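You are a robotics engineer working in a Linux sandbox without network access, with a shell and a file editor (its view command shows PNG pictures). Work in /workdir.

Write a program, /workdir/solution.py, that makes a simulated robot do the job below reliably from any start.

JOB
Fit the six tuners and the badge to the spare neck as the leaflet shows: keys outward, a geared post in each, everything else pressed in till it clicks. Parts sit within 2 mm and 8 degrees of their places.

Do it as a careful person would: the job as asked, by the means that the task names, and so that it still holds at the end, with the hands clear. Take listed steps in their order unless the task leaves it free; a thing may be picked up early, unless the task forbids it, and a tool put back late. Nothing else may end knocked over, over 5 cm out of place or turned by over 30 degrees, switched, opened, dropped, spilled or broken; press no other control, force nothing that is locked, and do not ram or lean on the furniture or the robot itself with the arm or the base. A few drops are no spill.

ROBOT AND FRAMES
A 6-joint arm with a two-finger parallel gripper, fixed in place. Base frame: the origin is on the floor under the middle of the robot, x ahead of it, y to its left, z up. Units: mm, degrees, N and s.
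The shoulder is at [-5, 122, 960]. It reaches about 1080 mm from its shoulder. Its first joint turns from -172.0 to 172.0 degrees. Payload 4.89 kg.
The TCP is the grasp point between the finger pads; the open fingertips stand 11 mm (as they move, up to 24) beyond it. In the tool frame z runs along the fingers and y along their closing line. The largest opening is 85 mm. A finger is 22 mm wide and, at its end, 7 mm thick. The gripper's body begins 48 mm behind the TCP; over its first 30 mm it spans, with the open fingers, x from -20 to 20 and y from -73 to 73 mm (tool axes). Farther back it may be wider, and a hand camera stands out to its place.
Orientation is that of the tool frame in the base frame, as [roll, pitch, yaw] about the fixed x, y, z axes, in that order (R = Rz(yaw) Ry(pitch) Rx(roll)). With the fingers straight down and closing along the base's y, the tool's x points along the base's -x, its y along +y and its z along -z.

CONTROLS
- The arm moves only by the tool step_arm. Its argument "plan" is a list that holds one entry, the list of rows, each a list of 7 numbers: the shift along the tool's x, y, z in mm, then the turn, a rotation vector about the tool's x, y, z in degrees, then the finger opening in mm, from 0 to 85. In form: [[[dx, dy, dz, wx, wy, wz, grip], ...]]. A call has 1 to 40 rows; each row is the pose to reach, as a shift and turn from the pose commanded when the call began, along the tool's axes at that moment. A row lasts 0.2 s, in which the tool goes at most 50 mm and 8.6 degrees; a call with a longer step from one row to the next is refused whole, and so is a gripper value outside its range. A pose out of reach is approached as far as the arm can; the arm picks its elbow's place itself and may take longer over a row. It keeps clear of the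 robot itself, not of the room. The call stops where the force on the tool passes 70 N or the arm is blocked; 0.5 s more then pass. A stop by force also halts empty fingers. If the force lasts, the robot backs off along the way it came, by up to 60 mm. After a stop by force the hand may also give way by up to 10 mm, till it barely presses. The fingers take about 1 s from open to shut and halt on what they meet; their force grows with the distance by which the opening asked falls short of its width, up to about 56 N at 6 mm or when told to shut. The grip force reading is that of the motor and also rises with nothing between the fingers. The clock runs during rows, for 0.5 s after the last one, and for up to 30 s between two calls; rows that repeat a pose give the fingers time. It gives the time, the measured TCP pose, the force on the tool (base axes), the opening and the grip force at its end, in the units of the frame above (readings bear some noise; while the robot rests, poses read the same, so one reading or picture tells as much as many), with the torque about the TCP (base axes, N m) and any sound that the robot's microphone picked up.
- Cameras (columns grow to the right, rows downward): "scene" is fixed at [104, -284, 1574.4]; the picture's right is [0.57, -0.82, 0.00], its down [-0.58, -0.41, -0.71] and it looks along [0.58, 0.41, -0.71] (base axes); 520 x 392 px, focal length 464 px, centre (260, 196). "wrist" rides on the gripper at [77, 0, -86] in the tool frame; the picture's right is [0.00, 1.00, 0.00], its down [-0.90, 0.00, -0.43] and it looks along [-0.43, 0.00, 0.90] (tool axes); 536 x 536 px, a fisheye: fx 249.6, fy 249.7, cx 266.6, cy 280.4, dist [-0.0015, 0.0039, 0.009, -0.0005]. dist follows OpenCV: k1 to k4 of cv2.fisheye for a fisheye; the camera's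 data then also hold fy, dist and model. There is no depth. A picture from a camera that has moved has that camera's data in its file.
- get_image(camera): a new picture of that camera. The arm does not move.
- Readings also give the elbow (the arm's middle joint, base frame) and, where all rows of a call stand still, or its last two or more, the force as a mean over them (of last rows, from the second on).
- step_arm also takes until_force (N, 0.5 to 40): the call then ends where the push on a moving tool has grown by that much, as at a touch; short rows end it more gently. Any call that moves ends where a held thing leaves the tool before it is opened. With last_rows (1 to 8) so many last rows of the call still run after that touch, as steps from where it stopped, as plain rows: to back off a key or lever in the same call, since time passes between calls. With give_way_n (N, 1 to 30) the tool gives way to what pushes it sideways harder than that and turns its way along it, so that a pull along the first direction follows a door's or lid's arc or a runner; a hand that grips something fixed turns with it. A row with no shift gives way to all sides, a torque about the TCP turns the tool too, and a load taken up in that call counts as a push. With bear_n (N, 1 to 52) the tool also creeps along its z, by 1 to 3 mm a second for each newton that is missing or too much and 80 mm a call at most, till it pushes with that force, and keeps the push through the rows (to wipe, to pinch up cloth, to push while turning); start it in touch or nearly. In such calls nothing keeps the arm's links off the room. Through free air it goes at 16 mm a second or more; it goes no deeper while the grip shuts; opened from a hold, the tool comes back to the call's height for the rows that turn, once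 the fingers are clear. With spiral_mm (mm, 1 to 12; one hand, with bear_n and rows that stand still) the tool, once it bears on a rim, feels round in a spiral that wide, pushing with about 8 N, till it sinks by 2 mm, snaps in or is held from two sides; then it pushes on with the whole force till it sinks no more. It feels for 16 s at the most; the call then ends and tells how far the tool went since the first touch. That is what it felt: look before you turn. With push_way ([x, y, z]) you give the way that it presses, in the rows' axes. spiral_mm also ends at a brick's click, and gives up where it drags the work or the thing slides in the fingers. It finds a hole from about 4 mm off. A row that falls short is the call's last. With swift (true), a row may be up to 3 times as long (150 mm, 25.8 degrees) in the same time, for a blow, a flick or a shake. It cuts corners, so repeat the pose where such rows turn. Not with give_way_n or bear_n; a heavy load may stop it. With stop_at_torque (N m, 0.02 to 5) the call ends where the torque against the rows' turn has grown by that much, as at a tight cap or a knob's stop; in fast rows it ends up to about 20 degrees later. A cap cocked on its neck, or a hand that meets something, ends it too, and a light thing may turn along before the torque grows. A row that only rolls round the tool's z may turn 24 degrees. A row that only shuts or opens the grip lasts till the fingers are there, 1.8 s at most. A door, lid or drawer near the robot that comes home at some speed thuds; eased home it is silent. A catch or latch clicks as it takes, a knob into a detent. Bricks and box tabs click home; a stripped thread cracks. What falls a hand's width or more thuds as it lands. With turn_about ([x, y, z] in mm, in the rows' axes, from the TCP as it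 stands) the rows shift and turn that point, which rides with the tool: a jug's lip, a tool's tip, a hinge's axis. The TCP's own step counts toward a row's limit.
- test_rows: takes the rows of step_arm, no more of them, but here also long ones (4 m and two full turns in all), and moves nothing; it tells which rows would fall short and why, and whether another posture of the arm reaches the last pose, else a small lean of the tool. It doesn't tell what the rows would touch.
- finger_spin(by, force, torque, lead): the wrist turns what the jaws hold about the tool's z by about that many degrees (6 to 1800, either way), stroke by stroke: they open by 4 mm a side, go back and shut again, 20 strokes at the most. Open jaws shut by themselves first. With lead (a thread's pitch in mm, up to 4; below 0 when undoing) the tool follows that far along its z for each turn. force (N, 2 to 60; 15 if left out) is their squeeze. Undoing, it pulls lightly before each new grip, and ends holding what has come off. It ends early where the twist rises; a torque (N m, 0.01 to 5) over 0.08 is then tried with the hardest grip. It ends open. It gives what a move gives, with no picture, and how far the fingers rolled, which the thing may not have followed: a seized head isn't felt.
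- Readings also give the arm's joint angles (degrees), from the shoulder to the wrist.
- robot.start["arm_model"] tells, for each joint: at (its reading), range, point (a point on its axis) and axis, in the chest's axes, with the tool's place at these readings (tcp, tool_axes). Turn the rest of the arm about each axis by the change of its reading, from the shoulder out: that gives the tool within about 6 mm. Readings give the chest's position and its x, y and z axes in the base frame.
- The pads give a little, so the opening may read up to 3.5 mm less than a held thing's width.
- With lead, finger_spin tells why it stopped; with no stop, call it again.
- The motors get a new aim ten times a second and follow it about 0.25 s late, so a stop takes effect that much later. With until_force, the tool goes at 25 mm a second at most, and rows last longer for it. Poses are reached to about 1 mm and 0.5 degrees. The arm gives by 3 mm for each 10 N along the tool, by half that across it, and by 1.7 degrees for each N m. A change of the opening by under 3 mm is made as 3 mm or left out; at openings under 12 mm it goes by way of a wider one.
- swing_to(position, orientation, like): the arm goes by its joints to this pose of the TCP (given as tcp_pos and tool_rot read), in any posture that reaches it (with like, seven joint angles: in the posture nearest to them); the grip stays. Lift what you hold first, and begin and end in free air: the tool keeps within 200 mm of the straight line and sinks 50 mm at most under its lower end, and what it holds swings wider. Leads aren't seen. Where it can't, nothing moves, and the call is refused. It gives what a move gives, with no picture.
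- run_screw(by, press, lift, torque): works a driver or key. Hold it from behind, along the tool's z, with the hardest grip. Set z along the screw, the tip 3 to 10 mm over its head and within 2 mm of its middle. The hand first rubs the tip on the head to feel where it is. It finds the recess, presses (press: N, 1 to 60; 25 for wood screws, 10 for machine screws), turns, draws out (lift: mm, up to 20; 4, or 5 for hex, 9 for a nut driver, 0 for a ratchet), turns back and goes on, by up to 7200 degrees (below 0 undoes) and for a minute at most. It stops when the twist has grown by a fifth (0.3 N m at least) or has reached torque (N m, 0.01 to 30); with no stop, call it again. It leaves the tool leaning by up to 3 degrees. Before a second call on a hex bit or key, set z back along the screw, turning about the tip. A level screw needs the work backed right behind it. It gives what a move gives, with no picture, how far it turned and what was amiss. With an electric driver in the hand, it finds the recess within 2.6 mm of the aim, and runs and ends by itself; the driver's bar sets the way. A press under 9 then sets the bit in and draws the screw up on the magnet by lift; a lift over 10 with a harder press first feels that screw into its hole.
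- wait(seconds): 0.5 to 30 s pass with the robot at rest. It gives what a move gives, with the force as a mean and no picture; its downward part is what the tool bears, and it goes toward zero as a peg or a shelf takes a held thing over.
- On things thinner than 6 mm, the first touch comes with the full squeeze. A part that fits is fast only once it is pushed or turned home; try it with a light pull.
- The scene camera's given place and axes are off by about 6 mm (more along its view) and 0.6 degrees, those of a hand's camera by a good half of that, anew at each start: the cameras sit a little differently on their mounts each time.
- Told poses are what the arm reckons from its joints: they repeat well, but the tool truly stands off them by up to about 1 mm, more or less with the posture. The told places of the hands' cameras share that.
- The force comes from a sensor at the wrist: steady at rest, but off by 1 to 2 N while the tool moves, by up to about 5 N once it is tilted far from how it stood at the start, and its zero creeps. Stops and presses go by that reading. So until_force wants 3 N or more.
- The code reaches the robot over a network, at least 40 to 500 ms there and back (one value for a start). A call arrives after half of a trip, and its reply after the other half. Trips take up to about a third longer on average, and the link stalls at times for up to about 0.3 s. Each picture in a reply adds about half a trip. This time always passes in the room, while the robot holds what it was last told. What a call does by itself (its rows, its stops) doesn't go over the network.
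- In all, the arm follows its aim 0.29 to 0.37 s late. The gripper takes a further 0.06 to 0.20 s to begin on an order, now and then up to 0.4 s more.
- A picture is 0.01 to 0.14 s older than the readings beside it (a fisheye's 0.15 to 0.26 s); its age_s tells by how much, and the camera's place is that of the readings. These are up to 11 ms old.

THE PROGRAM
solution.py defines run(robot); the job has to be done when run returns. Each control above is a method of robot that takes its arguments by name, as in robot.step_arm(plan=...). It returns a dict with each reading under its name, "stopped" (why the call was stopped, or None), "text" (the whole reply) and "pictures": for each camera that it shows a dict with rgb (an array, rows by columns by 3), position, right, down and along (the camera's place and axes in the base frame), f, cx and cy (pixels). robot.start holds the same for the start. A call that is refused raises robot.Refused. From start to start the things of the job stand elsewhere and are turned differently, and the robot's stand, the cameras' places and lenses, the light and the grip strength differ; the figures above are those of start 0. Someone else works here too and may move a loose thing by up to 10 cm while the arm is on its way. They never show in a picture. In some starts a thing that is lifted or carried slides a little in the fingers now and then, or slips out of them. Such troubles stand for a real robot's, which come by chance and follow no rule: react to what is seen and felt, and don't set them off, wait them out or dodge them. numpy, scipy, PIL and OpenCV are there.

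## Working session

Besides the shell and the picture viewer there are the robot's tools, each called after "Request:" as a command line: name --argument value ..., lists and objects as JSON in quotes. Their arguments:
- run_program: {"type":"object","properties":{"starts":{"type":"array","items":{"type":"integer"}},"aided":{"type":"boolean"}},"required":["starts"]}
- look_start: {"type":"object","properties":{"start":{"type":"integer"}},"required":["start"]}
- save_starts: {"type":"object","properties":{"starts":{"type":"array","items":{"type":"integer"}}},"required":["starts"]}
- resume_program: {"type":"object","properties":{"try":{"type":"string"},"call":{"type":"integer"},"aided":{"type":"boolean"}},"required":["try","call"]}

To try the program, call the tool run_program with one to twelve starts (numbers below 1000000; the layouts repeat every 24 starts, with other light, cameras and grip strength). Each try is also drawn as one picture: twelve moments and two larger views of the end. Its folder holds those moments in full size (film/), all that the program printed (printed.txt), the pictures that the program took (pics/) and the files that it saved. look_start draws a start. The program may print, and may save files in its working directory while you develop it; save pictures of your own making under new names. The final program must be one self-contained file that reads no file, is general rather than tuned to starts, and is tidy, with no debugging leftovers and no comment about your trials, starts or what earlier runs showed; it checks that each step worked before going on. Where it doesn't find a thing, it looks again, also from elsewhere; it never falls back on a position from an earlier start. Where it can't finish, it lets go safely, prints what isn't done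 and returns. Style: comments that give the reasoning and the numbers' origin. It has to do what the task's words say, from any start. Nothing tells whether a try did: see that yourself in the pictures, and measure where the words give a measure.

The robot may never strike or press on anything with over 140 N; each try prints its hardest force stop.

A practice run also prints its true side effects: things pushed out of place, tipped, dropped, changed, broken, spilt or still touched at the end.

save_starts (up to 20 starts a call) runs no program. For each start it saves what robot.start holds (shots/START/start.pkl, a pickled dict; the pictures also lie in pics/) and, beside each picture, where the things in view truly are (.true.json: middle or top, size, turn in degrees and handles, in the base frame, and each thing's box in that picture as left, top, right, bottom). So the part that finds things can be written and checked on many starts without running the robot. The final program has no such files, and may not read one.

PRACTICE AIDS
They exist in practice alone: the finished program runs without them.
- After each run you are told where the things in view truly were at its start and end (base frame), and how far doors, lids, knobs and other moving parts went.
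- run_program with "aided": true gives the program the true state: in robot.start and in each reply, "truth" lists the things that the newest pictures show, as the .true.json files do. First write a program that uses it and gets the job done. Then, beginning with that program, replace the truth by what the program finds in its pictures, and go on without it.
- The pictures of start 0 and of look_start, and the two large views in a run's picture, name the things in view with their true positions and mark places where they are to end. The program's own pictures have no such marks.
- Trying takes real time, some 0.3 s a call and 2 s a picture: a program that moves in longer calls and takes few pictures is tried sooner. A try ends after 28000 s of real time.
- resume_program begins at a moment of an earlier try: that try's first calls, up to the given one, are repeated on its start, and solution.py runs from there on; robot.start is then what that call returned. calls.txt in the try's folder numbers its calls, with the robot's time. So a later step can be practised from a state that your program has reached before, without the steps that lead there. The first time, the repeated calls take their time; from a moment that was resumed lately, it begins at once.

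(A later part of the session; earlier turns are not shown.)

```bash
cd /workdir; cat src/70_planning.py
```

```text
# ---------------------------------------------------------------- planning

class Cloud:
    """Surface points in small bundles, so that most of them need not be tested one by one."""

    def __init__(self, *groups):
        """Each group is (points, margin); the margin covers the gaps between the points."""
        bundles = [(bundle, margin) for points, margin in groups for bundle in self.split(points)]
        self.points, self.margins = (np.array(column) for column in zip(*bundles))
        self.centres = (self.points.min(1) + self.points.max(1)) / 2
        self.radii = np.linalg.norm(self.points - self.centres[:, None], axis=2).max(1) + self.margins

    def split(self, points, size=40):
        if len(points) <= size:
            return [np.resize(points, (size, 3))]
        order = np.argsort(points[:, np.ptp(points, axis=0).argmax()])
        return [bundle for half in np.array_split(points[order], 2) for bundle in self.split(half)]

    def clearance(self, frames, solids, enough):
        """For each frame, the least distance to the solids, capped at enough."""
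        if len(frames) > 400:
            return np.concatenate([self.clearance(block, solids, enough) for block in blocks(frames, 400)])
        least = np.full(len(frames), float(enough))
        centres = carry(frames, self.centres)
        reach = (np.linalg.norm(self.centres, axis=1) + self.radii).max() + enough
        for solid in solids:
            near = np.flatnonzero((least > 2 * GRAZE) & (solid.distance(frames[:, :3, 3]) < reach))
            if len(near):
                rows, bundles = np.nonzero(solid.distance(centres[near]) - self.radii < least[near, None])
                gaps = solid.distance(carry(frames[near[rows]], self.points[bundles])).min(1) - self.margins[bundles]
                np.minimum.at(least, near[rows], gaps)
        return least


@functools.cache
def hand_cloud(opening, slim=0):
    return Cloud(*zip((shape.surface for shape in hand(opening)), (0, 2 - slim / 2, 5 - slim)))


def stances_of(tilts):
    """Ways to hold the hand: tilted ahead or back by these angles, and to either side."""
    stances = np.array([tool_pose((0, 0, 0), 0, tilt) @ pose(axes=turn(EX * aside))
                        for tilt, aside in lattice(tilts, [-42, -21, 0, 21, 42])])
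    return stances[angle(stances[:, :3, 2], -EZ) < STEEPEST]


STEEPEST = 63  # tilted further, the gripper's body would come down on the bench
STANCES = stances_of(np.arange(-42, STEEPEST, 4))  # to let a part go in


@functools.cache
def lowest_of_hand(opening, slim):
    """How high the hand's lowest point is over the TCP in each of STANCES."""
    cloud = hand_cloud(opening, slim)
    return (cloud.points @ STANCES[:, 2, :3].T - cloud.margins[:, None, None]).min((0, 1))


@functools.cache
def part_cloud(kind):
    return Cloud((kind.surface, 0))


def crowding(clearance):
    """The cost of a clearance. Under 1 mm, the arm's own error, the fingers may graze: a last resort."""
    return np.where(clearance < GRAZE, np.inf, 7 / np.maximum(clearance, 1) + 20 * np.maximum(1 - clearance, 0))


APPROACH = 30  # the last stretch to and from a grip runs along the fingers
GRAZE = -1.5   # the arm gives this much under a push of 5 to 10 N
OPEN = 50      # with this much room round a part, any grip will do
SAFE = 78      # height over the bench for travel; the tallest thing, a fitted cap, stands 67 high


def gaping(width):
    """The opening with which to approach: 4.5 mm to spare on each side, three times the usual error."""
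    return width + 9 if width else 0


def uprighting(rise):
    """The cost of a part whose axis rises by this sine. A grip rights it by 50 degrees; 90 more take another."""
    return np.maximum(np.degrees(np.arccos(np.clip(rise, -1, 1))) - 22, 0) / 3


@functools.cache
def fates(kind):
    """What it costs to let a part go on the bench with each of SIGHTS pointing up."""
    # It rolls the way that lowers its centre of mass fastest; the mean of its surface is near that.
    levers, ups = kind.surface.mean(0) - kind.hull, SIGHTS
    for _ in range(600):
        heights = ups @ levers.T
        touching = np.exp((heights - heights.max(1, keepdims=True)) / 0.1)
        rolling = (ups @ kind.ups.T).max(1, keepdims=True) < np.cos(np.radians(7))
        ups = unit(ups - 0.002 * rolling * touching @ levers / touching.sum(1, keepdims=True))
    fall = (SIGHTS @ levers.T).max(1) - heights.max(1)
    # One that leans backward is so barely balanced that it counts as lying on its back.
    costs = uprighting(np.where(ups[:, 2] < -0.2, -1, ups[:, 2]))
    # The part may be 13 degrees off in the fingers.
    alike = SIGHTS @ SIGHTS.T > np.cos(np.radians(13))
    return alike @ costs / alike.sum(1) + fall / 2


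def raised(frames, heights, grips):
    """For each grip, the tool poses that hold the part at these heights over the frames, and what the fall costs."""
    targets = np.concatenate([shifted(frames, height * EZ) for height in heights])
    costs = np.repeat(0.5 * (np.array(heights) - heights[0]), len(frames))
    return targets @ grips[:, None], np.tile(costs, (len(grips), 1))


@dataclasses.dataclass
class Pinch:
    """Tool poses in a part's frame that grip it across one width, and what each costs in itself."""
    width: int
    tools: np.ndarray
    costs: np.ndarray
    on_wall: bool = False


def square_pinch(width, frames, low, high, others, skew=0):
    """The fingers close along the y of any of the frames, on a piece that spans from low to high in their z.

    They spare the other pieces, and may lean, so that a part that lies askew goes in upright.
    They meet the piece on two lines, skew mm to either side.
    """
    width = round(width)
    tip = fingertip(width)
    # Each end of the piece is approached from its own half of the directions.
    end, lean, aside, depth = lattice([0, 1], np.arange(-90, 91, 10), [-7.5, -4, 0, 4, 7.5], [1, 2.5, 4, 5.5, 7]).T
    anchors = EZ * np.where(end, high - 4, low + 4)[:, None]
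    tools = pose(anchors, turn(EY * (180 * end + lean)[:, None])) @ pose(np.c_[-aside, 0 * aside, depth - tip])
    lines = carry(inverse(tools), lattice([-skew, skew], [0], np.arange(low + 0.125, high, 0.25)))
    padded = (abs(lines[..., 0]) < 10.5) & (lines[..., 2] < tip - 0.5)
    # The more of the lines the pads cover, the less the part can swivel.
    length = np.minimum(0.25 * padded.reshape(len(tools), 2, -1).sum(2).min(1), 15)
    firm = length >= 4
    tools = (frames[:, None] @ tools[firm]).reshape(-1, 4, 4)
    costs = np.tile(22 / length[firm] + (aside[firm] / 8) ** 2, len(frames))
    room = np.minimum(*(hand_cloud(opening).clearance(tools, others, 4) for opening in (width, gaping(width))))
    return Pinch(width, tools[room > 1], (costs + 0.6 * (crowding(room) - crowding(4)))[room > 1])


@functools.cache
def round_pinch(kind, piece, spin):
    on_wall = piece is kind.wall
    others = kind.solids[2:] if on_wall else [solid for solid in kind.solids if solid is not piece]
    frames = flat_pose(0, 0, 0, spin) @ SPINS[:None if kind.keyed else 1]
    return dataclasses.replace(square_pinch(2 * piece.radius, frames, piece.low, piece.high, others), on_wall=on_wall)


def level_pinch(thing, piece):
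    """A pinch on a round piece, with its steps round the part so placed that one has both fingertips equally low."""
    x, y, z = thing.frame[2, :3]
    return round_pinch(thing.shape, piece, 3 * round(np.degrees(np.arctan2(y, x)) / 3) % 15 if abs(z) < 0.99 else 0)


@functools.cache
def key_pinch(kind):
    """A pinch on the faces of a tuner's key. Its shank is thinner, and so not in the way."""
    cup, spigot, barrel, _, key, *tab = kind.solids
    half, widest = KEY[1]
    faces = pose((key.corners[:, 0].mean(), widest, (key.low + key.high) / 2), np.array([EY, EZ, EX]).T)
    return square_pinch(key.high - key.low, faces @ SPINS[::12], 2 - half, half - 2, [cup, spigot, barrel, *tab], 3)


@functools.lru_cache(maxsize=4)
def rough_pinches(thing):
    """Pinches on whatever two spots of a part face each other as it lies, in steps of 4 mm in width."""
    kind, found = thing.shape, []
    stances = stances_of(np.arange(-36, 61, 12))
    frames = inverse(thing.frame) @ (pose(thing.middle) @ SPINS[:, None] @ stances).reshape(-1, 4, 4)
    points = carry(inverse(frames), kind.surface).astype(np.float32)
    x, y, z = np.moveaxis(points, 2, 0)
    for aside, depth in lattice(np.arange(-28, 29, 7), np.arange(-6, 15, 4)).tolist():
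        # The same spots must be met first if the pads are 1.5 mm off.
        within = np.minimum(11 - abs(x - aside), depth - z)
        reach = np.where(within > -1.5, [y, -y], -np.inf)
        met = (reach > reach.max(2, keepdims=True) - 0.8) & (within > 1.5)
        good = met.any(2).all(0)
        one, other = (met[:, good, :, None] * points[good]).sum(2) / met[:, good].sum(2)[..., None]
        width, slant = (one - other)[:, 1], angle(one - other, EY)
        places = np.c_[np.full(len(one), aside), (one + other)[:, 1] / 2, depth - fingertip(width)]
        # Rubber holds on a slant of 45 degrees; 20 leave room for error. A part held off its middle may swivel.
        costs = 6 + slant / 4 + np.linalg.norm(one + other, axis=1) / 12
        holds = (slant < 20) & (width > 8)
        found.append(((frames[good] @ pose(places))[holds], costs[holds], 4 * np.rint(width[holds] / 4)))
    tools, costs, widths = map(np.concatenate, zip(*found))
    return [Pinch(round(width), tools[widths == width], costs[widths == width]) for width in np.unique(widths)]


@dataclasses.dataclass
class Plan:
    cost: float = np.inf
    pick: np.ndarray = None    # the tool's pose as it grips
    target: np.ndarray = None  # the part's frame as it is let go
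    width: int = 0             # between the pads; 0 if the shut fingers drag the part
    on_wall: bool = False      # whether they hold it by its round wall


class Planner:
    def __init__(self, arm, bench):
        self.arm, self.bench = arm, bench
        self.hub = bench.frame @ tool_pose((-130, 30, 220))  # well clear of everything
        self.failed = []  # tool poses of grips that did not work
        self.slim = 0     # how much is taken off the generous outlines of the gripper's body and the arm

    def room(self, tools, opening, solids, enough):
        """The hand's and the arm's clearance at each pose; below 0 where it is out of reach."""
        _, fine, links = self.arm.linkage.solve(tools)
        least = np.full(len(tools), 2 * GRAZE)
        if fine.any():
            # The wrist's and the forearm's housings are under 55 mm in radius.
            arm = np.min([solid.distance(links[fine]).min(1) for solid in solids], 0) - 55 + self.slim
            cloud = hand_cloud(round(opening), self.slim)
            least[fine] = np.minimum(arm, cloud.clearance(tools[fine], solids, enough))
        return least

    def height(self, frames, shape):
        """How far the shape's lowest point is over the bench."""
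        return (frames[..., 2, :3] @ shape.hull.T).min(-1) + frames[..., 2, 3] - self.bench.frame[2, 3]

    def aloft(self, tools, load=None):
        """The tool poses raised until the fingers, open or shut, and their load are at a safe height."""
        lowest = np.minimum(self.height(tools, hand(85)[0]), self.height(tools, hand(13)[0]))
        if load:
            lowest = np.minimum(lowest, self.height(tools @ load.frame, load.shape))
        return shifted(tools, EZ * np.maximum(SAFE - lowest, 0)[..., None])

    def turning(self, tools):
        """How many degrees the last joint must turn to get there, and whether it is in reach."""
        joints, fine, _ = self.arm.linkage.solve(tools)
        return abs(joints[..., 5] - self.arm.linkage.solve(self.arm.tool)[0][5]), fine

    def effort(self, tools, width, easy_tilt):
        """What a pose costs before its neighbours are minded: its tilt, and the turn to get there."""
        tilts = angle(tools[..., :3, 2], -EZ)
        costs = np.full(tilts.shape, np.inf)
        live = tilts < STEEPEST
        live[live] = self.height(tools[live], hand(gaping(width))[0]) > 0.9
        turns, fine = self.turning(tools[live])
        fine &= self.turning(self.aloft(tools[live]))[1]
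        costs[live] = np.where(fine, (tilts[live] / easy_tilt) ** 2 + turns / 150, np.inf)
        return costs

    def crowded(self, tools, costs, width, solids):
        """These costs, with that of the room round the fingers: open, shut, and on their ways in and out."""
        live = np.isfinite(costs)
        tools, least = tools[live], np.full(live.sum(), 7.0)
        back = tools @ pose(-APPROACH * EZ)
        trials = [(poses, gaping(width)) for poses in (tools, back, self.aloft(back))]
        for poses, opening in trials + [(tools, width), (shifted(tools, 25 * EZ), width)] * bool(width):
            fits = least > GRAZE
            if fits.any():
                least[fits] = np.minimum(least[fits], self.room(poses[fits], opening, solids, 7))
        costs = costs.copy()
        costs[live] += crowding(least)
        return costs

    def setbacks(self, tools):
        """The cost of being within 15 mm and about 25 degrees of grips that did not work."""
        return sum(10 * (np.linalg.norm((tools - failed)[..., :3, :] / (0.4, 0.4, 0.4, 15), axis=-2).max(-1) < 1)
                   for failed in self.failed)

    def grasp(self, thing, pinch, placings, easy_tilt, best):
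        """The best way to grip the thing and let it go again, if it beats the best so far.

        For each grip, placings gives the tool poses in which the part may be let go, and their costs.
        """
        solids, spins = self.bench.solids(but=[thing]), thing.shape.spins
        picks = thing.frame @ spins @ pinch.tools[:, None]
        pick_costs = self.effort(picks, pinch.width, 35) + self.setbacks(picks) + pinch.costs[:, None]

        def placed(grips):
            places, costs = placings(pinch.tools[grips])
            return places, costs + self.effort(places, pinch.width, easy_tilt)

        # Clearances are slow to work out, so the grips are tried in order of their lower bounds.
        bounds = pick_costs.min(1) + 2 * crowding(7)
        for grips in blocks(np.flatnonzero(bounds < best.cost), 100):
            bounds[grips] += placed(grips)[1].min(1)
        for grips in blocks(np.argsort(bounds), 120 // len(spins)):
            if bounds[grips[0]] >= best.cost:
                break
            here = self.crowded(picks[grips], pick_costs[grips], pinch.width, solids)
            places, so_far = placed(grips)
            so_far += here.min(1)[:, None]
            worth = (so_far + crowding(7) < best.cost) & (so_far <= np.sort(so_far)[:, :32].max(1, keepdims=True))
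            totals = self.crowded(places, np.where(worth, so_far, np.inf), pinch.width, solids)
            k, j = np.unravel_index(totals.argmin(), totals.shape)
            if totals[k, j] < best.cost:
                pick = picks[grips[k], here[k].argmin()]
                best = Plan(totals[k, j], pick, places[k, j] @ inverse(pick) @ thing.frame, pinch.width, pinch.on_wall)
        return best

    def fitting(self, thing, seat):
        """The best way to take the thing straight to its seat."""
        kind = thing.shape
        # The fingers are wider than the cup, so they let a post go with its gear over the rim, more so if they lean.
        # The badge is thin; they may meet the head once its stem is well in.
        heights = {POST: (10.5, 17), BADGE: (2.5,)}.get(kind, (0,))
        placings = functools.partial(raised, seat @ kind.spins, heights)
        return self.grasp(thing, level_pinch(thing, kind.wall), placings, 15, Plan())

    def setting_aside(self, thing, limit=np.inf):
        """The best way to lay the thing in the open, more upright if it needs that, for under this cost."""
        bench, kind, best = self.bench, thing.shape, Plan(limit)
        holes = [hole for hole in bench.sockets(POST) if all(one.distance(hole + 4 * EZ) > 12 for one in bench.loose)]
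        if kind is POST and holes:
            frames = (pose(np.array(holes))[:, None] @ SPINS[::2]).reshape(-1, 4, 4)
            best = self.grasp(thing, level_pinch(thing, kind.wall), functools.partial(raised, frames, [6]), 35, best)
        # A part that has room already gains little from being moved, unless it ends more upright.
        roomy = self.openness(thing.middle[None], bench.solids(but=[thing]), OPEN)[0] >= OPEN
        outcomes = fates(kind) + 20 * (roomy & (fates(kind) > uprighting(thing.frame[2, 2]) - 3))
        spots = self.free_spots([thing])
        pinches = [level_pinch(thing, piece) for piece in kind.solids[:2]] + ([key_pinch(kind)] if kind.keyed else [])
        for pinch in pinches + rough_pinches(thing):
            placings = functools.partial(self.releases, kind, outcomes, spots, pinch.width)
            best = self.grasp(thing, pinch, placings, 35, best)
        return Plan() if best.pick is None else best

    def releases(self, kind, outcomes, spots, width, grips):
        """For each grip, the tool poses at these spots from which the part settles best, and their costs."""
        ups = np.einsum("gij,tj->gti", grips[:, :3, :3], STANCES[:, 2, :3])
        # The TCP's height as the part touches the bench, and as the hand comes within 2 mm of it.
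        resting = (ups * grips[:, None, :3, 3]).sum(2) - (ups @ kind.hull.T).min(2)
        heights = np.maximum(resting, 2 - lowest_of_hand(gaping(width), self.slim))
        costs = outcomes[nearest_sight(ups)] + (heights - resting) / 2 + abs(STANCES[:, 2, 1]) * 4
        chosen = np.argsort(costs + (angle(STANCES[:, :3, 2], -EZ) / 35) ** 2)[:, :6:5]
        heights, costs = (np.take_along_axis(values, chosen, 1) for values in (heights, costs))
        stands = (pose(spots[:, :3])[:, None] @ SPINS[::2]).reshape(-1, 4, 4)
        tools = stands @ shifted(STANCES[chosen], heights[..., None] * EZ)[:, :, None]
        # The next grip comes from the part's upper side, where the hand has most room and reach if that faces the robot.
        tops = (tools @ inverse(grips)[:, None, None])[..., :3, :3] @ kind.ups[0]
        away = (tops * unit((stands[:, :3, 3] - self.arm.linkage.base) * (1, 1, 0))).sum(-1)
        costs = costs[..., None] + 6 * np.maximum(away + 0.7, 0) + np.repeat(spots[:, 3], len(SPINS[::2]))
        return tools.reshape(-1, 2 * len(stands), 4, 4), costs.reshape(-1, 2 * len(stands))

    def laying_down(self, load, width):
        """The frame in which to let go of a part that is in the hand already."""
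        kind, grips = load.shape, inverse(load.frame)[None]
        (tools,), (costs,) = self.releases(kind, fates(kind), self.free_spots([]), width, grips)
        costs += self.effort(tools, width, 35)
        return tools[np.lexsort([costs, self.crowded(tools, costs, width, self.bench.solids())])[0]] @ load.frame

    def dragging(self, thing):
        """Where the shut fingertips can bear on the thing, and where they then draw it to get it into the open."""
        solids = self.bench.solids(but=[thing])
        points = carry(thing.frame, thing.shape.surface)
        # Points that face up, off the edges; the highest in each 6 mm square.
        tops = points[thing.distance(points - 2.5 * EZ) < -1.5]
        tops = tops[np.argsort(-tops[:, 2])]
        tops = tops[np.unique(np.rint(tops[:, :2] / 6), axis=0, return_index=True)[1]]
        # A tilted fingertip bears with its rear edge.
        stances = np.array([tool_pose((0, 0, 0), yaw, tilt) @ pose((-11 * np.sign(tilt), 0, -fingertip(0)))
                            for yaw, tilt in lattice(np.arange(0, 360, 15), np.arange(-36, 49, 12))])
        tools = np.concatenate([shifted(stances, top) for top in tops])
        costs = self.effort(tools, 0, 35) + self.setbacks(tools) + np.repeat(
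            (points[:, 2].max() - tops[:, 2]) / 4 + np.linalg.norm(tops - thing.middle, axis=1) / 10, len(stances))
        costs = self.crowded(tools, costs, 0, solids)
        order = np.argsort(costs)[:min(np.isfinite(costs).sum(), 60)]
        tools, costs = tools[order], costs[order]
        shifts = np.concatenate([SPINS[:, :3, 0] * far for far in (20, 35, 55)])
        shifts = shifts[self.passable(thing, shifts + 2 * EZ, 2 * EZ, solids)]
        # It is the round wall that has to come into the open.
        gains = self.openness(carry(thing.frame, np.zeros(3)) + shifts, solids, OPEN) - np.linalg.norm(shifts, axis=1) / 6
        # Dragging is less sure than a grip, and it topples a post that stands on its gear.
        costs += 45 + uprighting(thing.frame[2, 2]) + 35 * (thing.shape is POST and abs(thing.frame[2, 2]) > 0.9)
        best = Plan()
        for k in np.argsort(-gains)[:12 * bool(len(tools))]:
            room = np.min([self.room(shifted(tools, share * shifts[k]), 0, solids, 7) for share in (0.3, 0.6, 1)], 0)
            totals = costs + crowding(room) + (OPEN - gains[k]) / 4
            if totals.min() < best.cost:
                best = Plan(totals.min(), tools[totals.argmin()], shifted(thing.frame, shifts[k]))
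        return best

    def tamping(self, point):
        """The best upright pose in which the shut fingertips touch this point, or None."""
        tools = tool_pose(point + EZ * fingertip(0)) @ SPINS
        costs = self.crowded(shifted(tools, 4 * EZ), self.effort(shifted(tools, 4 * EZ), 0, 15), 0, self.bench.solids())
        return tools[costs.argmin()] if costs.min() < np.inf else None

    def passable(self, thing, ends, starts, solids):
        """Whether the thing can move straight between these offsets without getting tighter than it lies."""
        steps = starts + (ends - starts) * np.linspace(0, 1, 13)[:, None, None]
        frames = pose(thing.frame[:3, 3] + steps.reshape(-1, 3), thing.frame[:3, :3])
        room = part_cloud(thing.shape).clearance(frames, solids[1:], 1.5).reshape(steps.shape[:2])
        return room.min(0) > np.maximum(room[0], -2) - 0.5

    def way_out(self, thing, tool, width):
        """Two offsets to pass before the part is lifted: a little up, then sideways.

        That frees it from under an overhang, and leaves the bench's edge, over which a part would be lost if it fell.
        """
        solids = self.bench.solids(but=[thing])
        shifts = np.vstack([np.zeros(3)] + [SPINS[::2, :3, 0] * far for far in (8, 16, 26, 40, 65, 100)])
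        # Just off the ground, or over the tray or the rack; in any case out of its socket.
        rises = np.maximum([3, 25, 45], (thing.shape.lead + 5) * self.bench.in_socket(thing))
        rises = np.repeat(rises, len(shifts))[:, None] * EZ
        ends = rises + np.tile(shifts, (3, 1))
        stops = 0 * ends + 1.5 * EZ, rises, ends, ends * (1, 1, 0) + 70 * EZ
        blocked = sum(~self.passable(thing, end, start, solids) for start, end in zip(stops, stops[1:]))
        offsets = np.stack([(rises + ends) / 2, ends, ends + 15 * EZ, ends + 35 * EZ])
        room = self.room(pose(tool[:3, 3] + offsets.reshape(-1, 3), tool[:3, :3]), width, solids, 4)
        inland = self.bench.local(thing.middle + np.stack([rises, ends]))[..., 0] - EDGE
        peril = np.maximum(120 - inland, 0) / 15
        costs = (20 * blocked + np.minimum(crowding(room.reshape(4, -1).min(0)), 60) + peril[1]
                 + rises[:, 2] / SAFE * peril[0] + np.linalg.norm(ends, axis=1) / 40)
        return rises[costs.argmin()], ends[costs.argmin()]

    def openness(self, points, solids, enough):
        """How much room there is over these places. The bench's edge counts at 0.7 of its distance."""
        points = points * (1, 1, 0) + (self.bench.frame[2, 3] + np.array([10, 35, 60]))[:, None, None] * EZ
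        room = np.min([solid.distance(points).min(0) for solid in solids[1:]], 0)
        return np.minimum(np.minimum(room, enough), 0.7 * (self.bench.local(points[0])[:, 0] - EDGE))

    def free_spots(self, but):
        """Three open places to lay a part down, as rows of x, y, z and cost. A hand that leans wants 85 mm of room."""
        spots = carry(self.bench.frame, lattice(np.arange(-215, -70, 10), np.arange(-130, 520, 10), [0]))
        far = np.maximum(np.linalg.norm(spots - self.arm.linkage.base, axis=1) - 850, 0)
        costs, chosen = (85 - self.openness(spots, self.bench.solids(but), 85) + far / 3) / 6, []
        for _ in range(3):
            chosen.append(np.r_[spots[costs.argmin()], costs.min()])
            costs[np.linalg.norm(spots - chosen[-1][:3], axis=1) < 100] = np.inf
        return np.array(chosen) - (0, 0, 0, chosen[0][3])

    def route(self, goal, load=None):
        """Waypoints to the goal that keep the arm, the hand and its load clear, or None."""
        start, opening = self.arm.aim, np.clip(self.arm.width, 0, 85)
        # A floor over the parts also clears those that have not been seen.
        solids = self.bench.solids() + [box((-300, 425), (-700, 690), (0, 52)).placed(self.bench.frame)]
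        hub = self.hub[:3, 3]

        def room(tools):
            least = self.room(tools, opening, solids, 10)
            return np.minimum(least, part_cloud(load.shape).clearance(tools @ load.frame, solids, 10)) if load else least

        def detours(tool):
            return [[]] + [[shifted(tool, share * (hub - tool[:3, 3]) + 20 * EZ)] for share in (0.12, 0.4, 1)]

        needed = min(room(np.array([start, goal])).min(), 10) - 1.5
        ways = sorted(itertools.product(enumerate(detours(start)), ([], [self.hub]), enumerate(detours(goal))),
                      key=lambda way: way[0][0] + way[2][0] + 5 * len(way[1]))
        for (_, first), middle, (_, last) in ways:
            stops = [start, *first, *middle, *last, goal]
            tools = np.concatenate([self.arm.linkage.path(a, b, 12) for a, b in zip(stops, stops[1:])])
            if room(tools).min() > max(needed, -1.5):
                return stops[1:]
        return None

    def outlook(self, point, distance, bearing, avoid):
        """A safe tool pose that shows the point clear of the fingers, or None.

        It is as nearly upright as may be, faces about this bearing, and keeps 55 mm from the eyes to avoid.
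        """
        axes = np.array([tool_pose((0, 0, 0), yaw_of(self.bench.frame) + bearing + yaw, tilt)[:3, :3]
                         for yaw, tilt in lattice(np.arange(0, 360, 15), [0, -15, 12, 24, 36, 46])])
        offsets = lattice([5, 40], [0, 45, -45], [distance, distance + 35])
        tools = self.aloft(pose(point - np.einsum("aij,oj->aoi", axes, offsets), axes[:, None]).reshape(-1, 4, 4))
        costs = np.linalg.norm(turn_of(axes[0].T @ axes), axis=1)[:, None] + np.abs(offsets - offsets[0]).sum(1) / 3
        eyes = (tools @ self.arm.mount)[:, :3, 3]
        good = self.turning(tools)[1]
        for eye in avoid:
            good &= np.linalg.norm(eyes - eye, axis=1) > 55
        order = np.argsort(np.where(good, costs.ravel(), np.inf))[:good.sum()]
        solids, hiders = self.bench.solids(), self.bench.hiders(point)
        for batch in blocks(order, 30):
            for k in batch[self.room(tools[batch], 85, solids, 12) > 10]:
                if not hidden(point, eyes[k], hiders):
                    return tools[k]
        return None
```

```bash
cd /workdir; cat src/75_worker.py src/80_job.py
```

```text
# ---------------------------------------------------------------- the hand's work

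def between_pads(kind, frame):
    """A part's frame in the tool's, once the flat pads have centred its round wall."""
    axes = swing(frame[:3, 2], frame[:3, 2] * (1, 0, 1)) @ frame[:3, :3]
    return pose(carry(frame, kind.pivot) * (1, 0, 1) - axes @ kind.pivot, axes)


class Worker:
    """Looking, taking and putting. Each step checks its outcome and raises Setback if it is wrong."""

    def __init__(self, arm, bench):
        self.arm, self.bench, self.planner = arm, bench, Planner(arm, bench)
        self.load, self.width = None, 0  # the part in the hand, in the tool's frame, and its width there
        self.lost = []                   # parts that have gone astray, each where it was last known

    def ill_held(self):
        # The pads give by up to 3.5 mm.
        return self.load is not None and not -4 < self.arm.width - self.width < 2.5

    def check_load(self):
        if self.ill_held():
            raise Setback(f"the {self.load.shape.name} is not in the fingers as it should be")

    def move(self, *goals):
        stopped = self.arm.move(*goals)
        self.check_load()
        if stopped:
            raise Setback(stopped)

    def feel(self, *goals, force=5, pace=2.0):
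        """Creep through the goals until something is touched. Returns how far it fell short.

        At 2 mm a row the arm's lag lets it run on by 3 mm, which it yields under 10 N.
        """
        self.arm.move(*goals, pace=pace, until_force=force)
        self.check_load()
        return np.linalg.norm(self.arm.tool[:3, 3] - goals[-1][:3, 3])

    def press(self, force, rows=None, **options):
        """Bear straight down."""
        way = self.arm.aim[:3, :3].T @ -EZ
        self.arm.send([self.arm.aim] * 5 if rows is None else rows, bear_n=force, push_way=way.tolist(), **options)
        self.check_load()

    def travel(self, goal):
        stops = self.planner.route(goal, self.load)
        if stops is None:
            raise Setback("there is no clear way")
        self.move(*stops)

    def back_off(self):
        """From wherever a step ended, get the hand to a safe height. It keeps only a part that it holds well."""
        if self.ill_held():
            self.lost.append(self.let_go())
        # After a hard push the arm has up to 27 mm of spring to undo, so the first move may fall short.
        for _ in range(2):
            if self.planner.aloft(self.arm.aim, self.load)[2, 3] > self.arm.aim[2, 3] + 3:
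                back = self.arm.aim if self.load else self.arm.aim @ pose(-APPROACH * EZ)
                self.arm.move(back, self.planner.aloft(back, self.load), pace=10)

    def look_at(self, point, distance=72, bearings=(-110, 0, 110)):
        """Views of the point, one along each bearing, as far as they can be had.

        A disc that is seen from one side only looks the same as one tilted the other way.
        """
        views = []
        for bearing in bearings:
            goal = self.planner.outlook(point, distance, bearing, [view.eye for view in views])
            stops = None if goal is None else self.planner.route(goal)
            if stops:
                self.move(*stops)
                if self.arm.opening < 85:
                    self.arm.grip(85)
                views.append(self.arm.look())
        return views

    def approach(self, thing, plan):
        """Bring the fingers to the planned pose at a loose part. Returns the part's frame as it then shows."""
        kind, back = thing.shape, plan.pick @ pose(-APPROACH * EZ)
        self.arm.grip(gaping(plan.width))
        self.travel(self.planner.aloft(back))
        if self.feel(back, force=8, pace=5) > 3:
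            raise Setback(f"something is in the way to the {kind.name}")
        # A last look from this posture cancels the arm's own error, and shows if the part has been moved.
        # One view cannot tell the height, so that is kept.
        score, frame = refine(kind, thing.frame, [self.arm.look()], hiders=self.bench.hiders(thing.middle),
                              slack=(2, 2, 0.02, 0.02, 0.02, 3))
        if score < 0.3 * thing.score:
            raise Setback(f"the {kind.name} is no longer where it was")
        pick = frame @ inverse(thing.frame) @ plan.pick
        if self.feel(pick @ pose(-APPROACH / 2 * EZ), pick) > 3:
            raise Setback(f"the fingers met something on their way to the {kind.name}")
        return frame

    def take(self, thing, plan):
        """Grip a loose part and lift it."""
        kind = thing.shape
        frame = self.approach(thing, plan)
        self.arm.grip(0)
        self.bench.loose.remove(thing)
        held = inverse(self.arm.tool) @ frame
        self.load = Thing(kind, between_pads(kind, held) if plan.on_wall else held, thing.score)
        # In any other grip the part may settle to a smaller width, down to that of a key.
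        self.width = plan.width if plan.on_wall else np.clip(self.arm.width, 5, plan.width + 2)
        self.check_load()
        stops = [shifted(self.arm.aim, offset) for offset in self.planner.way_out(thing, self.arm.aim, plan.width)]
        if self.feel(*stops, self.planner.aloft(stops[-1], self.load), force=20, pace=5) > 5:
            self.lost.append(self.let_go())
            raise Setback(f"the {kind.name} is caught on something")

    def drag(self, thing, plan):
        """Draw a part into the open under the shut fingertips, whose rubber holds it better than the bench does."""
        frame, shift = self.approach(thing, plan), (plan.target - thing.frame)[:3, 3]
        self.press(8)
        self.press(8, self.arm.linkage.path(self.arm.aim, shifted(self.arm.aim, shift), 3))
        self.bench.loose.remove(thing)
        self.bench.loose.append(Thing(thing.shape, shifted(frame, shift), thing.score))
        self.back_off()

    def regard_load(self, doubtful):
        """Measure how the part sits in the fingers, as it may have slid or swivelled.

        Shifts along the line of sight hardly show. The pads let it turn about their closing line and its own axis.
        """
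        kind, frame = self.load.shape, self.load.frame
        view, tool = self.arm.look(), self.arm.tool
        sight = unit((self.load.middle - self.arm.mount[:3, 3]) * (1, 0, 1))
        axes = block_diag(*(tool[:3, :3] @ np.array([np.cross(EY, way), EY, way]).T for way in (sight, frame[:3, 2])))
        # A post's faint shaft misleads a wide search, so that waits until there is doubt.
        slips = lattice([0, -3, 3, -6, 6], [0, -8, 8, -16, 16])[:None if doubtful or kind is not POST else 1]
        fits = [refine(kind, shifted(tool @ swivelled(kind, frame, swivel * EY), slide * axes[:3, 0]), [view],
                       slack=(3, 0.1, 0.5, 0.1, 2 if kind.keyed else 0.5, 5), axes=axes)[1] for slide, swivel in slips]
        # A slip has to fit clearly better than none, the more so the plainer the part's outline is.
        merits = np.array([support(kind, fit, [view]) for fit in fits])
        merits[0] += (0.1 if kind.keyed else 0.6) * abs(merits[0])
        self.load = Thing(kind, between_pads(kind, inverse(tool) @ fits[merits.argmax()]), self.load.score)

    def short_of(self, target):
        """How far the load is over this frame."""
        return (self.arm.tool @ self.load.frame - target)[2, 3]

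    def hover(self, target):
        """Carry the load to a safe height over the target frame."""
        over = shifted(target, EZ * (self.load.shape.lead + 6))
        self.travel(self.planner.aloft(over @ inverse(self.load.frame), self.load))

    def lower(self, target):
        """Take the load straight down until it is at the target frame or touches."""
        goal = target @ inverse(self.load.frame)
        self.feel(shifted(goal, EZ * (self.load.shape.lead + 6)), goal)

    def let_go(self):
        """Open the fingers. Returns the part where it was let go."""
        thing = Thing(self.load.shape, self.arm.tool @ self.load.frame, self.load.score)
        self.load = None
        self.arm.grip(min(gaping(max(self.width, self.arm.width)), 85))
        return thing

    def twist(self, target):
        """Turn a tuner to and fro under a light push until its pin, which allows 1.5 degrees, drops into its hole."""
        pivot = pose((self.arm.tool @ self.load.frame)[:3, 3])
        for by in (2.5, -5, 7.5, -10):
            if not 2.7 < self.short_of(target) < 7.5:
                return
            turns = pose(axes=turn(EZ * by * np.minimum(np.arange(1, 10) / 6, 1)[:, None]))
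            self.press(8, pivot @ turns @ inverse(pivot) @ self.arm.aim)

    def insert(self, target, within):
        """Get the load into its hole, to within so many mm of the target frame, feeling round for it if need be."""
        for again in (False, True):
            self.hover(target)
            self.regard_load(again)
            self.lower(target)
            # A harder push on the rim would swivel the part in the fingers.
            if self.short_of(target) > min(within, 3):
                self.press(10, spiral_mm=5 if again else 3)
            if self.load.shape.keyed:
                self.twist(target)
            if self.arm.clicked or self.short_of(target) < within:
                return
            self.back_off()
            if not self.load:
                break
        raise Setback("the part does not go in")

    def set_aside(self, target):
        """Lay the load on the bench, or stand a post in the rack."""
        if self.load.shape is POST and self.bench.in_socket(Thing(POST, target)):
            self.insert(target, 26)
        else:
            self.hover(target)
            self.lower(target)
        self.bench.loose.append(self.let_go())
        self.back_off()

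    def tamp(self, thing):
        """Press a part home with the shut fingertips, as a grip slides before a stiff fit gives."""
        touch = self.planner.tamping(carry(thing.frame, EZ * thing.shape.bounds[1, 2]))
        if touch is None:
            raise Setback(f"there is no room to press the {thing.shape.name} home")
        self.arm.grip(0)
        self.travel(self.planner.aloft(shifted(touch, 10 * EZ)))
        self.feel(touch)
        # The fits take up to 45 N, and the push takes a second to build up.
        self.press(52, [self.arm.aim] * 10)
        self.back_off()


# ---------------------------------------------------------------- the job

def locate(arm):
    """Find the neck and calibrate the hand's camera on it. Returns (the neck's frame, the views taken)."""
    def look_from(neck, eye, yaw=0, tilt=0):
        goal = neck @ tool_pose((0, 0, 0), yaw, tilt)
        goal[:3, 3] = carry(neck, eye) - goal[:3, :3] @ arm.mount[:3, 3]
        if not arm.linkage.solve(goal)[1]:
            return []
        stopped = arm.move(goal)
        if stopped:
            raise Setback(stopped)
        return [arm.look()]

    # The neck's contrast is 0.45 or more; the red carpet reaches 0.25.
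    contrast, neck = find_neck([View(picture) for picture in arm.robot.start["pictures"].values()])
    for along in (60, -40, 160):
        if contrast < 0.3:
            neck = flat_pose(*(arm.linkage.base + (700, along, 0))[:2], BENCH_HEIGHT)
        contrast, neck = find_neck(look_from(neck, (-120, along, 320)) or [arm.look()])
        if contrast < 0.3:
            continue
        views = []
        for yaw, tilt, height in ((0, 0, 210), (60, 22, 175), (75, 0, 195), (140, 0, 195), (0, -12, 220),
                                  (-140, 0, 195), (-75, 0, 195), (-60, 22, 175), (0, 25, 165)):
            views += look_from(neck, turn(EZ * yaw) @ (-45 - 1.5 * tilt, 0, height) - 15 * EY, yaw, tilt)
        holes = max((find_holes(neck, view, 60) for view in views[:3]), key=lambda found: found[0])[1]
        solution = calibrate(views, flat_pose(*holes[:3, 3], yaw_of(holes)), arm.mount)
        if solution:
            neck, arm.mount = solution
            return neck, views
    raise Setback("the neck was not found")


class Job:
    def __init__(self, arm, neck):
        self.arm, self.bench = arm, Bench(neck)
        self.worker = Worker(arm, self.bench)
        self.planner = self.worker.planner
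        # Each new search looks from another side, so that glare and shadows fall elsewhere.
        self.bearings = itertools.cycle((0, 100, -100))

    def sweep(self, points, bearing):
        """One view of each of these points of the bench that lies in the open."""
        return [view for point in points[self.bench.free(points)]
                for view in self.worker.look_at(point, 135, [bearing])]

    def survey(self, views=()):
        """Look the whole bench over, in rows close enough for every place to show in several views."""
        bench, views, ys, bearing = self.bench, list(views), np.arange(-330, 500, 135), next(self.bearings)
        for rows in ([(-65, ys[::-1]), (-195, ys)], [(65, ys[::-1]), (180, ys)]):
            for x, row in rows:
                views += self.sweep(carry(bench.frame, lattice([x], row, [0])), bearing)
            # The far rows pass near the leaflet, so it is looked for before them too.
            bench.find_fixtures(views)
        bench.loose = []
        bench.find_parts(views, [kind for kind in KINDS if bench.vacant(kind)])
        bench.find_parts(views, [kind for kind in KINDS if bench.lacks(kind)], thorough=True)

    def search_for(self, thing):
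        """Look for a part, lying any way, within 130 mm of where it was: it may have been moved by 100."""
        bench, kind = self.bench, thing.shape
        # One that left the fingers over its seat may well have fallen in.
        if any(self.finish(kind, seat) for seat in bench.vacant(kind)
               if np.linalg.norm((seat[:3, 3] - thing.frame[:3, 3])[:2]) < 15):
            return
        x, y, _ = bench.local(thing.middle)
        views = self.worker.look_at(carry(bench.frame, (x, y, 20)), 90, (-110, 110))
        views += self.sweep(carry(bench.frame, lattice([x - 70, x + 70], [y - 100, y, y + 100], [0])), 0)
        if bench.fixtures_stand(views):
            bench.find_parts(views, [kind], thing.middle, 130, thorough=True)
            bench.admit([bench.fit(thing, views)])
        else:
            self.survey(views)

    def inspect(self, thing):
        """Look closely from three sides. Returns the part as it really lies."""
        bench = self.bench
        bench.tried.append(thing.middle)
        found = bench.identify(thing, self.worker.look_at(thing.top))
        bench.loose.remove(thing)
        if found:
            bench.loose = [other for other in bench.loose if not other.overlaps(found)] + [found]
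        if not found or found.shape is not thing.shape:
            # One that never was clear is not worth a search.
            if thing.score > CLEAR + 0.05:
                self.worker.lost.append(thing)
            raise Setback(f"there is no {thing.shape.name} where one was expected")
        return found

    def choose(self, kind):
        """The most promising loose part of this kind. One on or by the head comes first, as it is in the way."""
        bench = self.bench
        if all(bench.tries(thing) % 4 == 3 for thing in bench.parts(kind)):
            self.survey()
        return max(bench.parts(kind), default=None,
                   key=lambda thing: bench.promise(thing) + 0.5 * (HEAD_HOLES.distance(bench.local(thing.middle)) < 50))

    def plan(self, thing, seat, detour):
        """The plans to fit the part, and to move it to a better place, with the detour's cost added to that."""
        planner = self.planner
        # In a tight corner, the outlines of the hand and the arm are drawn ever closer.
        for planner.slim in (0, 4, 8, 12):
            fitting = Plan() if seat is None else planner.fitting(thing, seat)
            # No move costs less than 6.
            moving = planner.setting_aside(thing, fitting.cost - detour) if fitting.cost - detour > 6 else Plan()
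            if min(fitting.cost - detour, moving.cost) > 30:
                moving = min(moving, planner.dragging(thing), key=lambda plan: plan.cost)
            moving.cost += detour
            if min(fitting.cost, moving.cost) < np.inf:
                return fitting, moving
        raise Setback(f"there is no room to grip the {thing.shape.name}")

    def bring(self, thing, seat, detour):
        """Fit the part. If that is harder by more than the detour, or no seat is given, move it to a better place."""
        worker, planner = self.worker, self.planner
        fitting, moving = self.plan(thing, seat, detour)
        plan = moving if moving.cost < fitting.cost else fitting
        planner.failed.append(plan.pick)
        if not plan.width:
            worker.drag(thing, plan)
            return
        worker.take(thing, plan)
        planner.failed.pop()
        if plan is moving:
            worker.set_aside(plan.target)
        else:
            self.seat_load(seat, plan.target)

    def seat_load(self, seat, target):
        """Put the part in the hand into its seat, and see it home."""
        worker, kind = self.worker, self.worker.load.shape
        # With 9 of its shaft's 36 mm in the bore, a post drops home by itself. A click is due 2 mm short of the seat.
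        worker.insert(target, (27 if kind is POST else 3.5) - (target - seat)[2, 3])
        if kind is not POST and not self.arm.clicked:
            worker.press(30)  # what a grip can push without sliding
        thing = worker.let_go()
        worker.back_off()
        if not self.finish(kind, seat, overhead=True):
            worker.lost.append(thing)
            raise Setback(f"the {kind.name} is not in its seat")

    def finish(self, kind, seat, overhead=False):
        """If a part is in this seat, press it home where it still needs that. Returns whether it is then fitted."""
        bench, thing = self.bench, Thing(kind, seat, CLEAR)
        if kind is POST or not self.arm.clicked:
            if not (overhead and bench.shows_seated(kind, seat, [self.arm.look()])
                    or bench.shows_seated(kind, seat, self.worker.look_at(thing.top))):
                return False
        if kind is not POST:
            # One that clicks while it is cocked pops out as the hand leaves, and takes another push.
            for _ in range(3):
                if not self.arm.clicked:
                    self.worker.tamp(thing)
            if not self.arm.clicked:
                bench.loose.append(thing)
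                raise Setback(f"the {kind.name} does not click, and has to be set in anew")
        self.arm.clicked = False
        bench.fitted.append(thing)
        bench.loose = [other for other in bench.loose if not other.overlaps(thing)]
        return True

    def free_hand(self):
        """Get the hand to a safe height, and empty."""
        worker = self.worker
        worker.back_off()
        if worker.load:
            worker.set_aside(self.planner.laying_down(worker.load, worker.width))

    def persist(self, step, done, tries):
        """Repeat a step until it is done, recovering from setbacks. Returns whether it got done."""
        for attempt in range(tries):
            try:
                self.free_hand()
                while self.worker.lost:
                    self.search_for(self.worker.lost.pop())
                if not done():
                    step(attempt)
                if done():
                    return True
            except Setback as setback:
                print(f"Setback: {setback}.")
        return False

    def clear_head(self):
        """Move away the parts that would be hard to grip under the fitted keys."""
        bench = self.bench
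        tuners = [Thing(kind, seat) for kind in (TREBLE, BASS) for seat in bench.vacant(kind)]

        @functools.cache
        def covered(thing):
            if min(tuner.distance(np.r_[thing.middle[:2], tuner.middle[2]]) for tuner in tuners) > 35:
                return False
            bench.fitted = tuners
            # An easy grip costs about 8.
            plan = self.planner.setting_aside(thing, 13 + uprighting(thing.frame[2, 2]))
            bench.fitted = []
            return plan.pick is None

        def step(_):
            thing = min(filter(covered, bench.likely()), key=lambda thing: self.planner.setting_aside(thing).cost)
            self.bring(self.inspect(thing), None, 0)

        self.persist(step, lambda: not any(map(covered, bench.likely())), 10)

    def fit_one(self, kind):
        """Fill one more seat with a part of this kind."""
        bench, count = self.bench, len(self.bench.fitted)

        def step(attempt):
            thing = self.choose(kind)
            if thing and (attempt < 5 or attempt % 5):
                self.bring(self.inspect(thing), bench.vacant(kind)[0], 10 + 2 * attempt)
            elif not any(self.finish(kind, seat) for seat in bench.vacant(kind)) and not thing:
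                raise Setback(f"no loose {kind.name} is to be seen")

        if not self.persist(step, lambda: len(bench.fitted) > count, 30):
            raise Setback(f"a {kind.name} could not be fitted")

    def go_over(self):
        """If a pop has not been made good, press the parts again until it is. A push on a cap reaches its tuner."""
        due = sum(thing.shape is not POST for thing in self.bench.fitted)
        tops = itertools.cycle(thing for thing in self.bench.fitted if thing.shape in (CAP, BADGE))
        if not self.persist(lambda _: self.worker.tamp(next(tops)), lambda: self.arm.clicks >= due, 14):
            raise Setback("a part has come loose and does not click again")

    def do(self, views):
        self.persist(lambda _: self.survey(views), lambda: self.bench.loose, 3)
        self.clear_head()
        for kind in KINDS:
            while self.bench.vacant(kind):
                self.fit_one(kind)
        self.go_over()

    def withdraw(self):
        """Lay down what the hand may still hold, and take it clear of the work."""
        self.worker.lost = []
        hub = self.planner.hub
        self.persist(lambda _: self.worker.travel(hub),
                     lambda: np.linalg.norm((self.arm.tool - hub)[:3, 3]) < 10, 4)


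def run(robot):
    arm = Arm(robot)
    try:
        neck, views = locate(arm)
    except Setback as setback:
        print(f"Nothing is fitted: {setback}.")
        return
    job = Job(arm, neck)
    try:
        job.do(views)
        print("All parts are fitted.")
    except Setback as setback:
        undone = [f"{len(job.bench.vacant(kind))} x {kind.name}" for kind in KINDS if job.bench.vacant(kind)]
        print(f"Stopping: {setback}. Not fitted: {', '.join(undone) or 'that part'}.")
    finally:
        job.withdraw()
```

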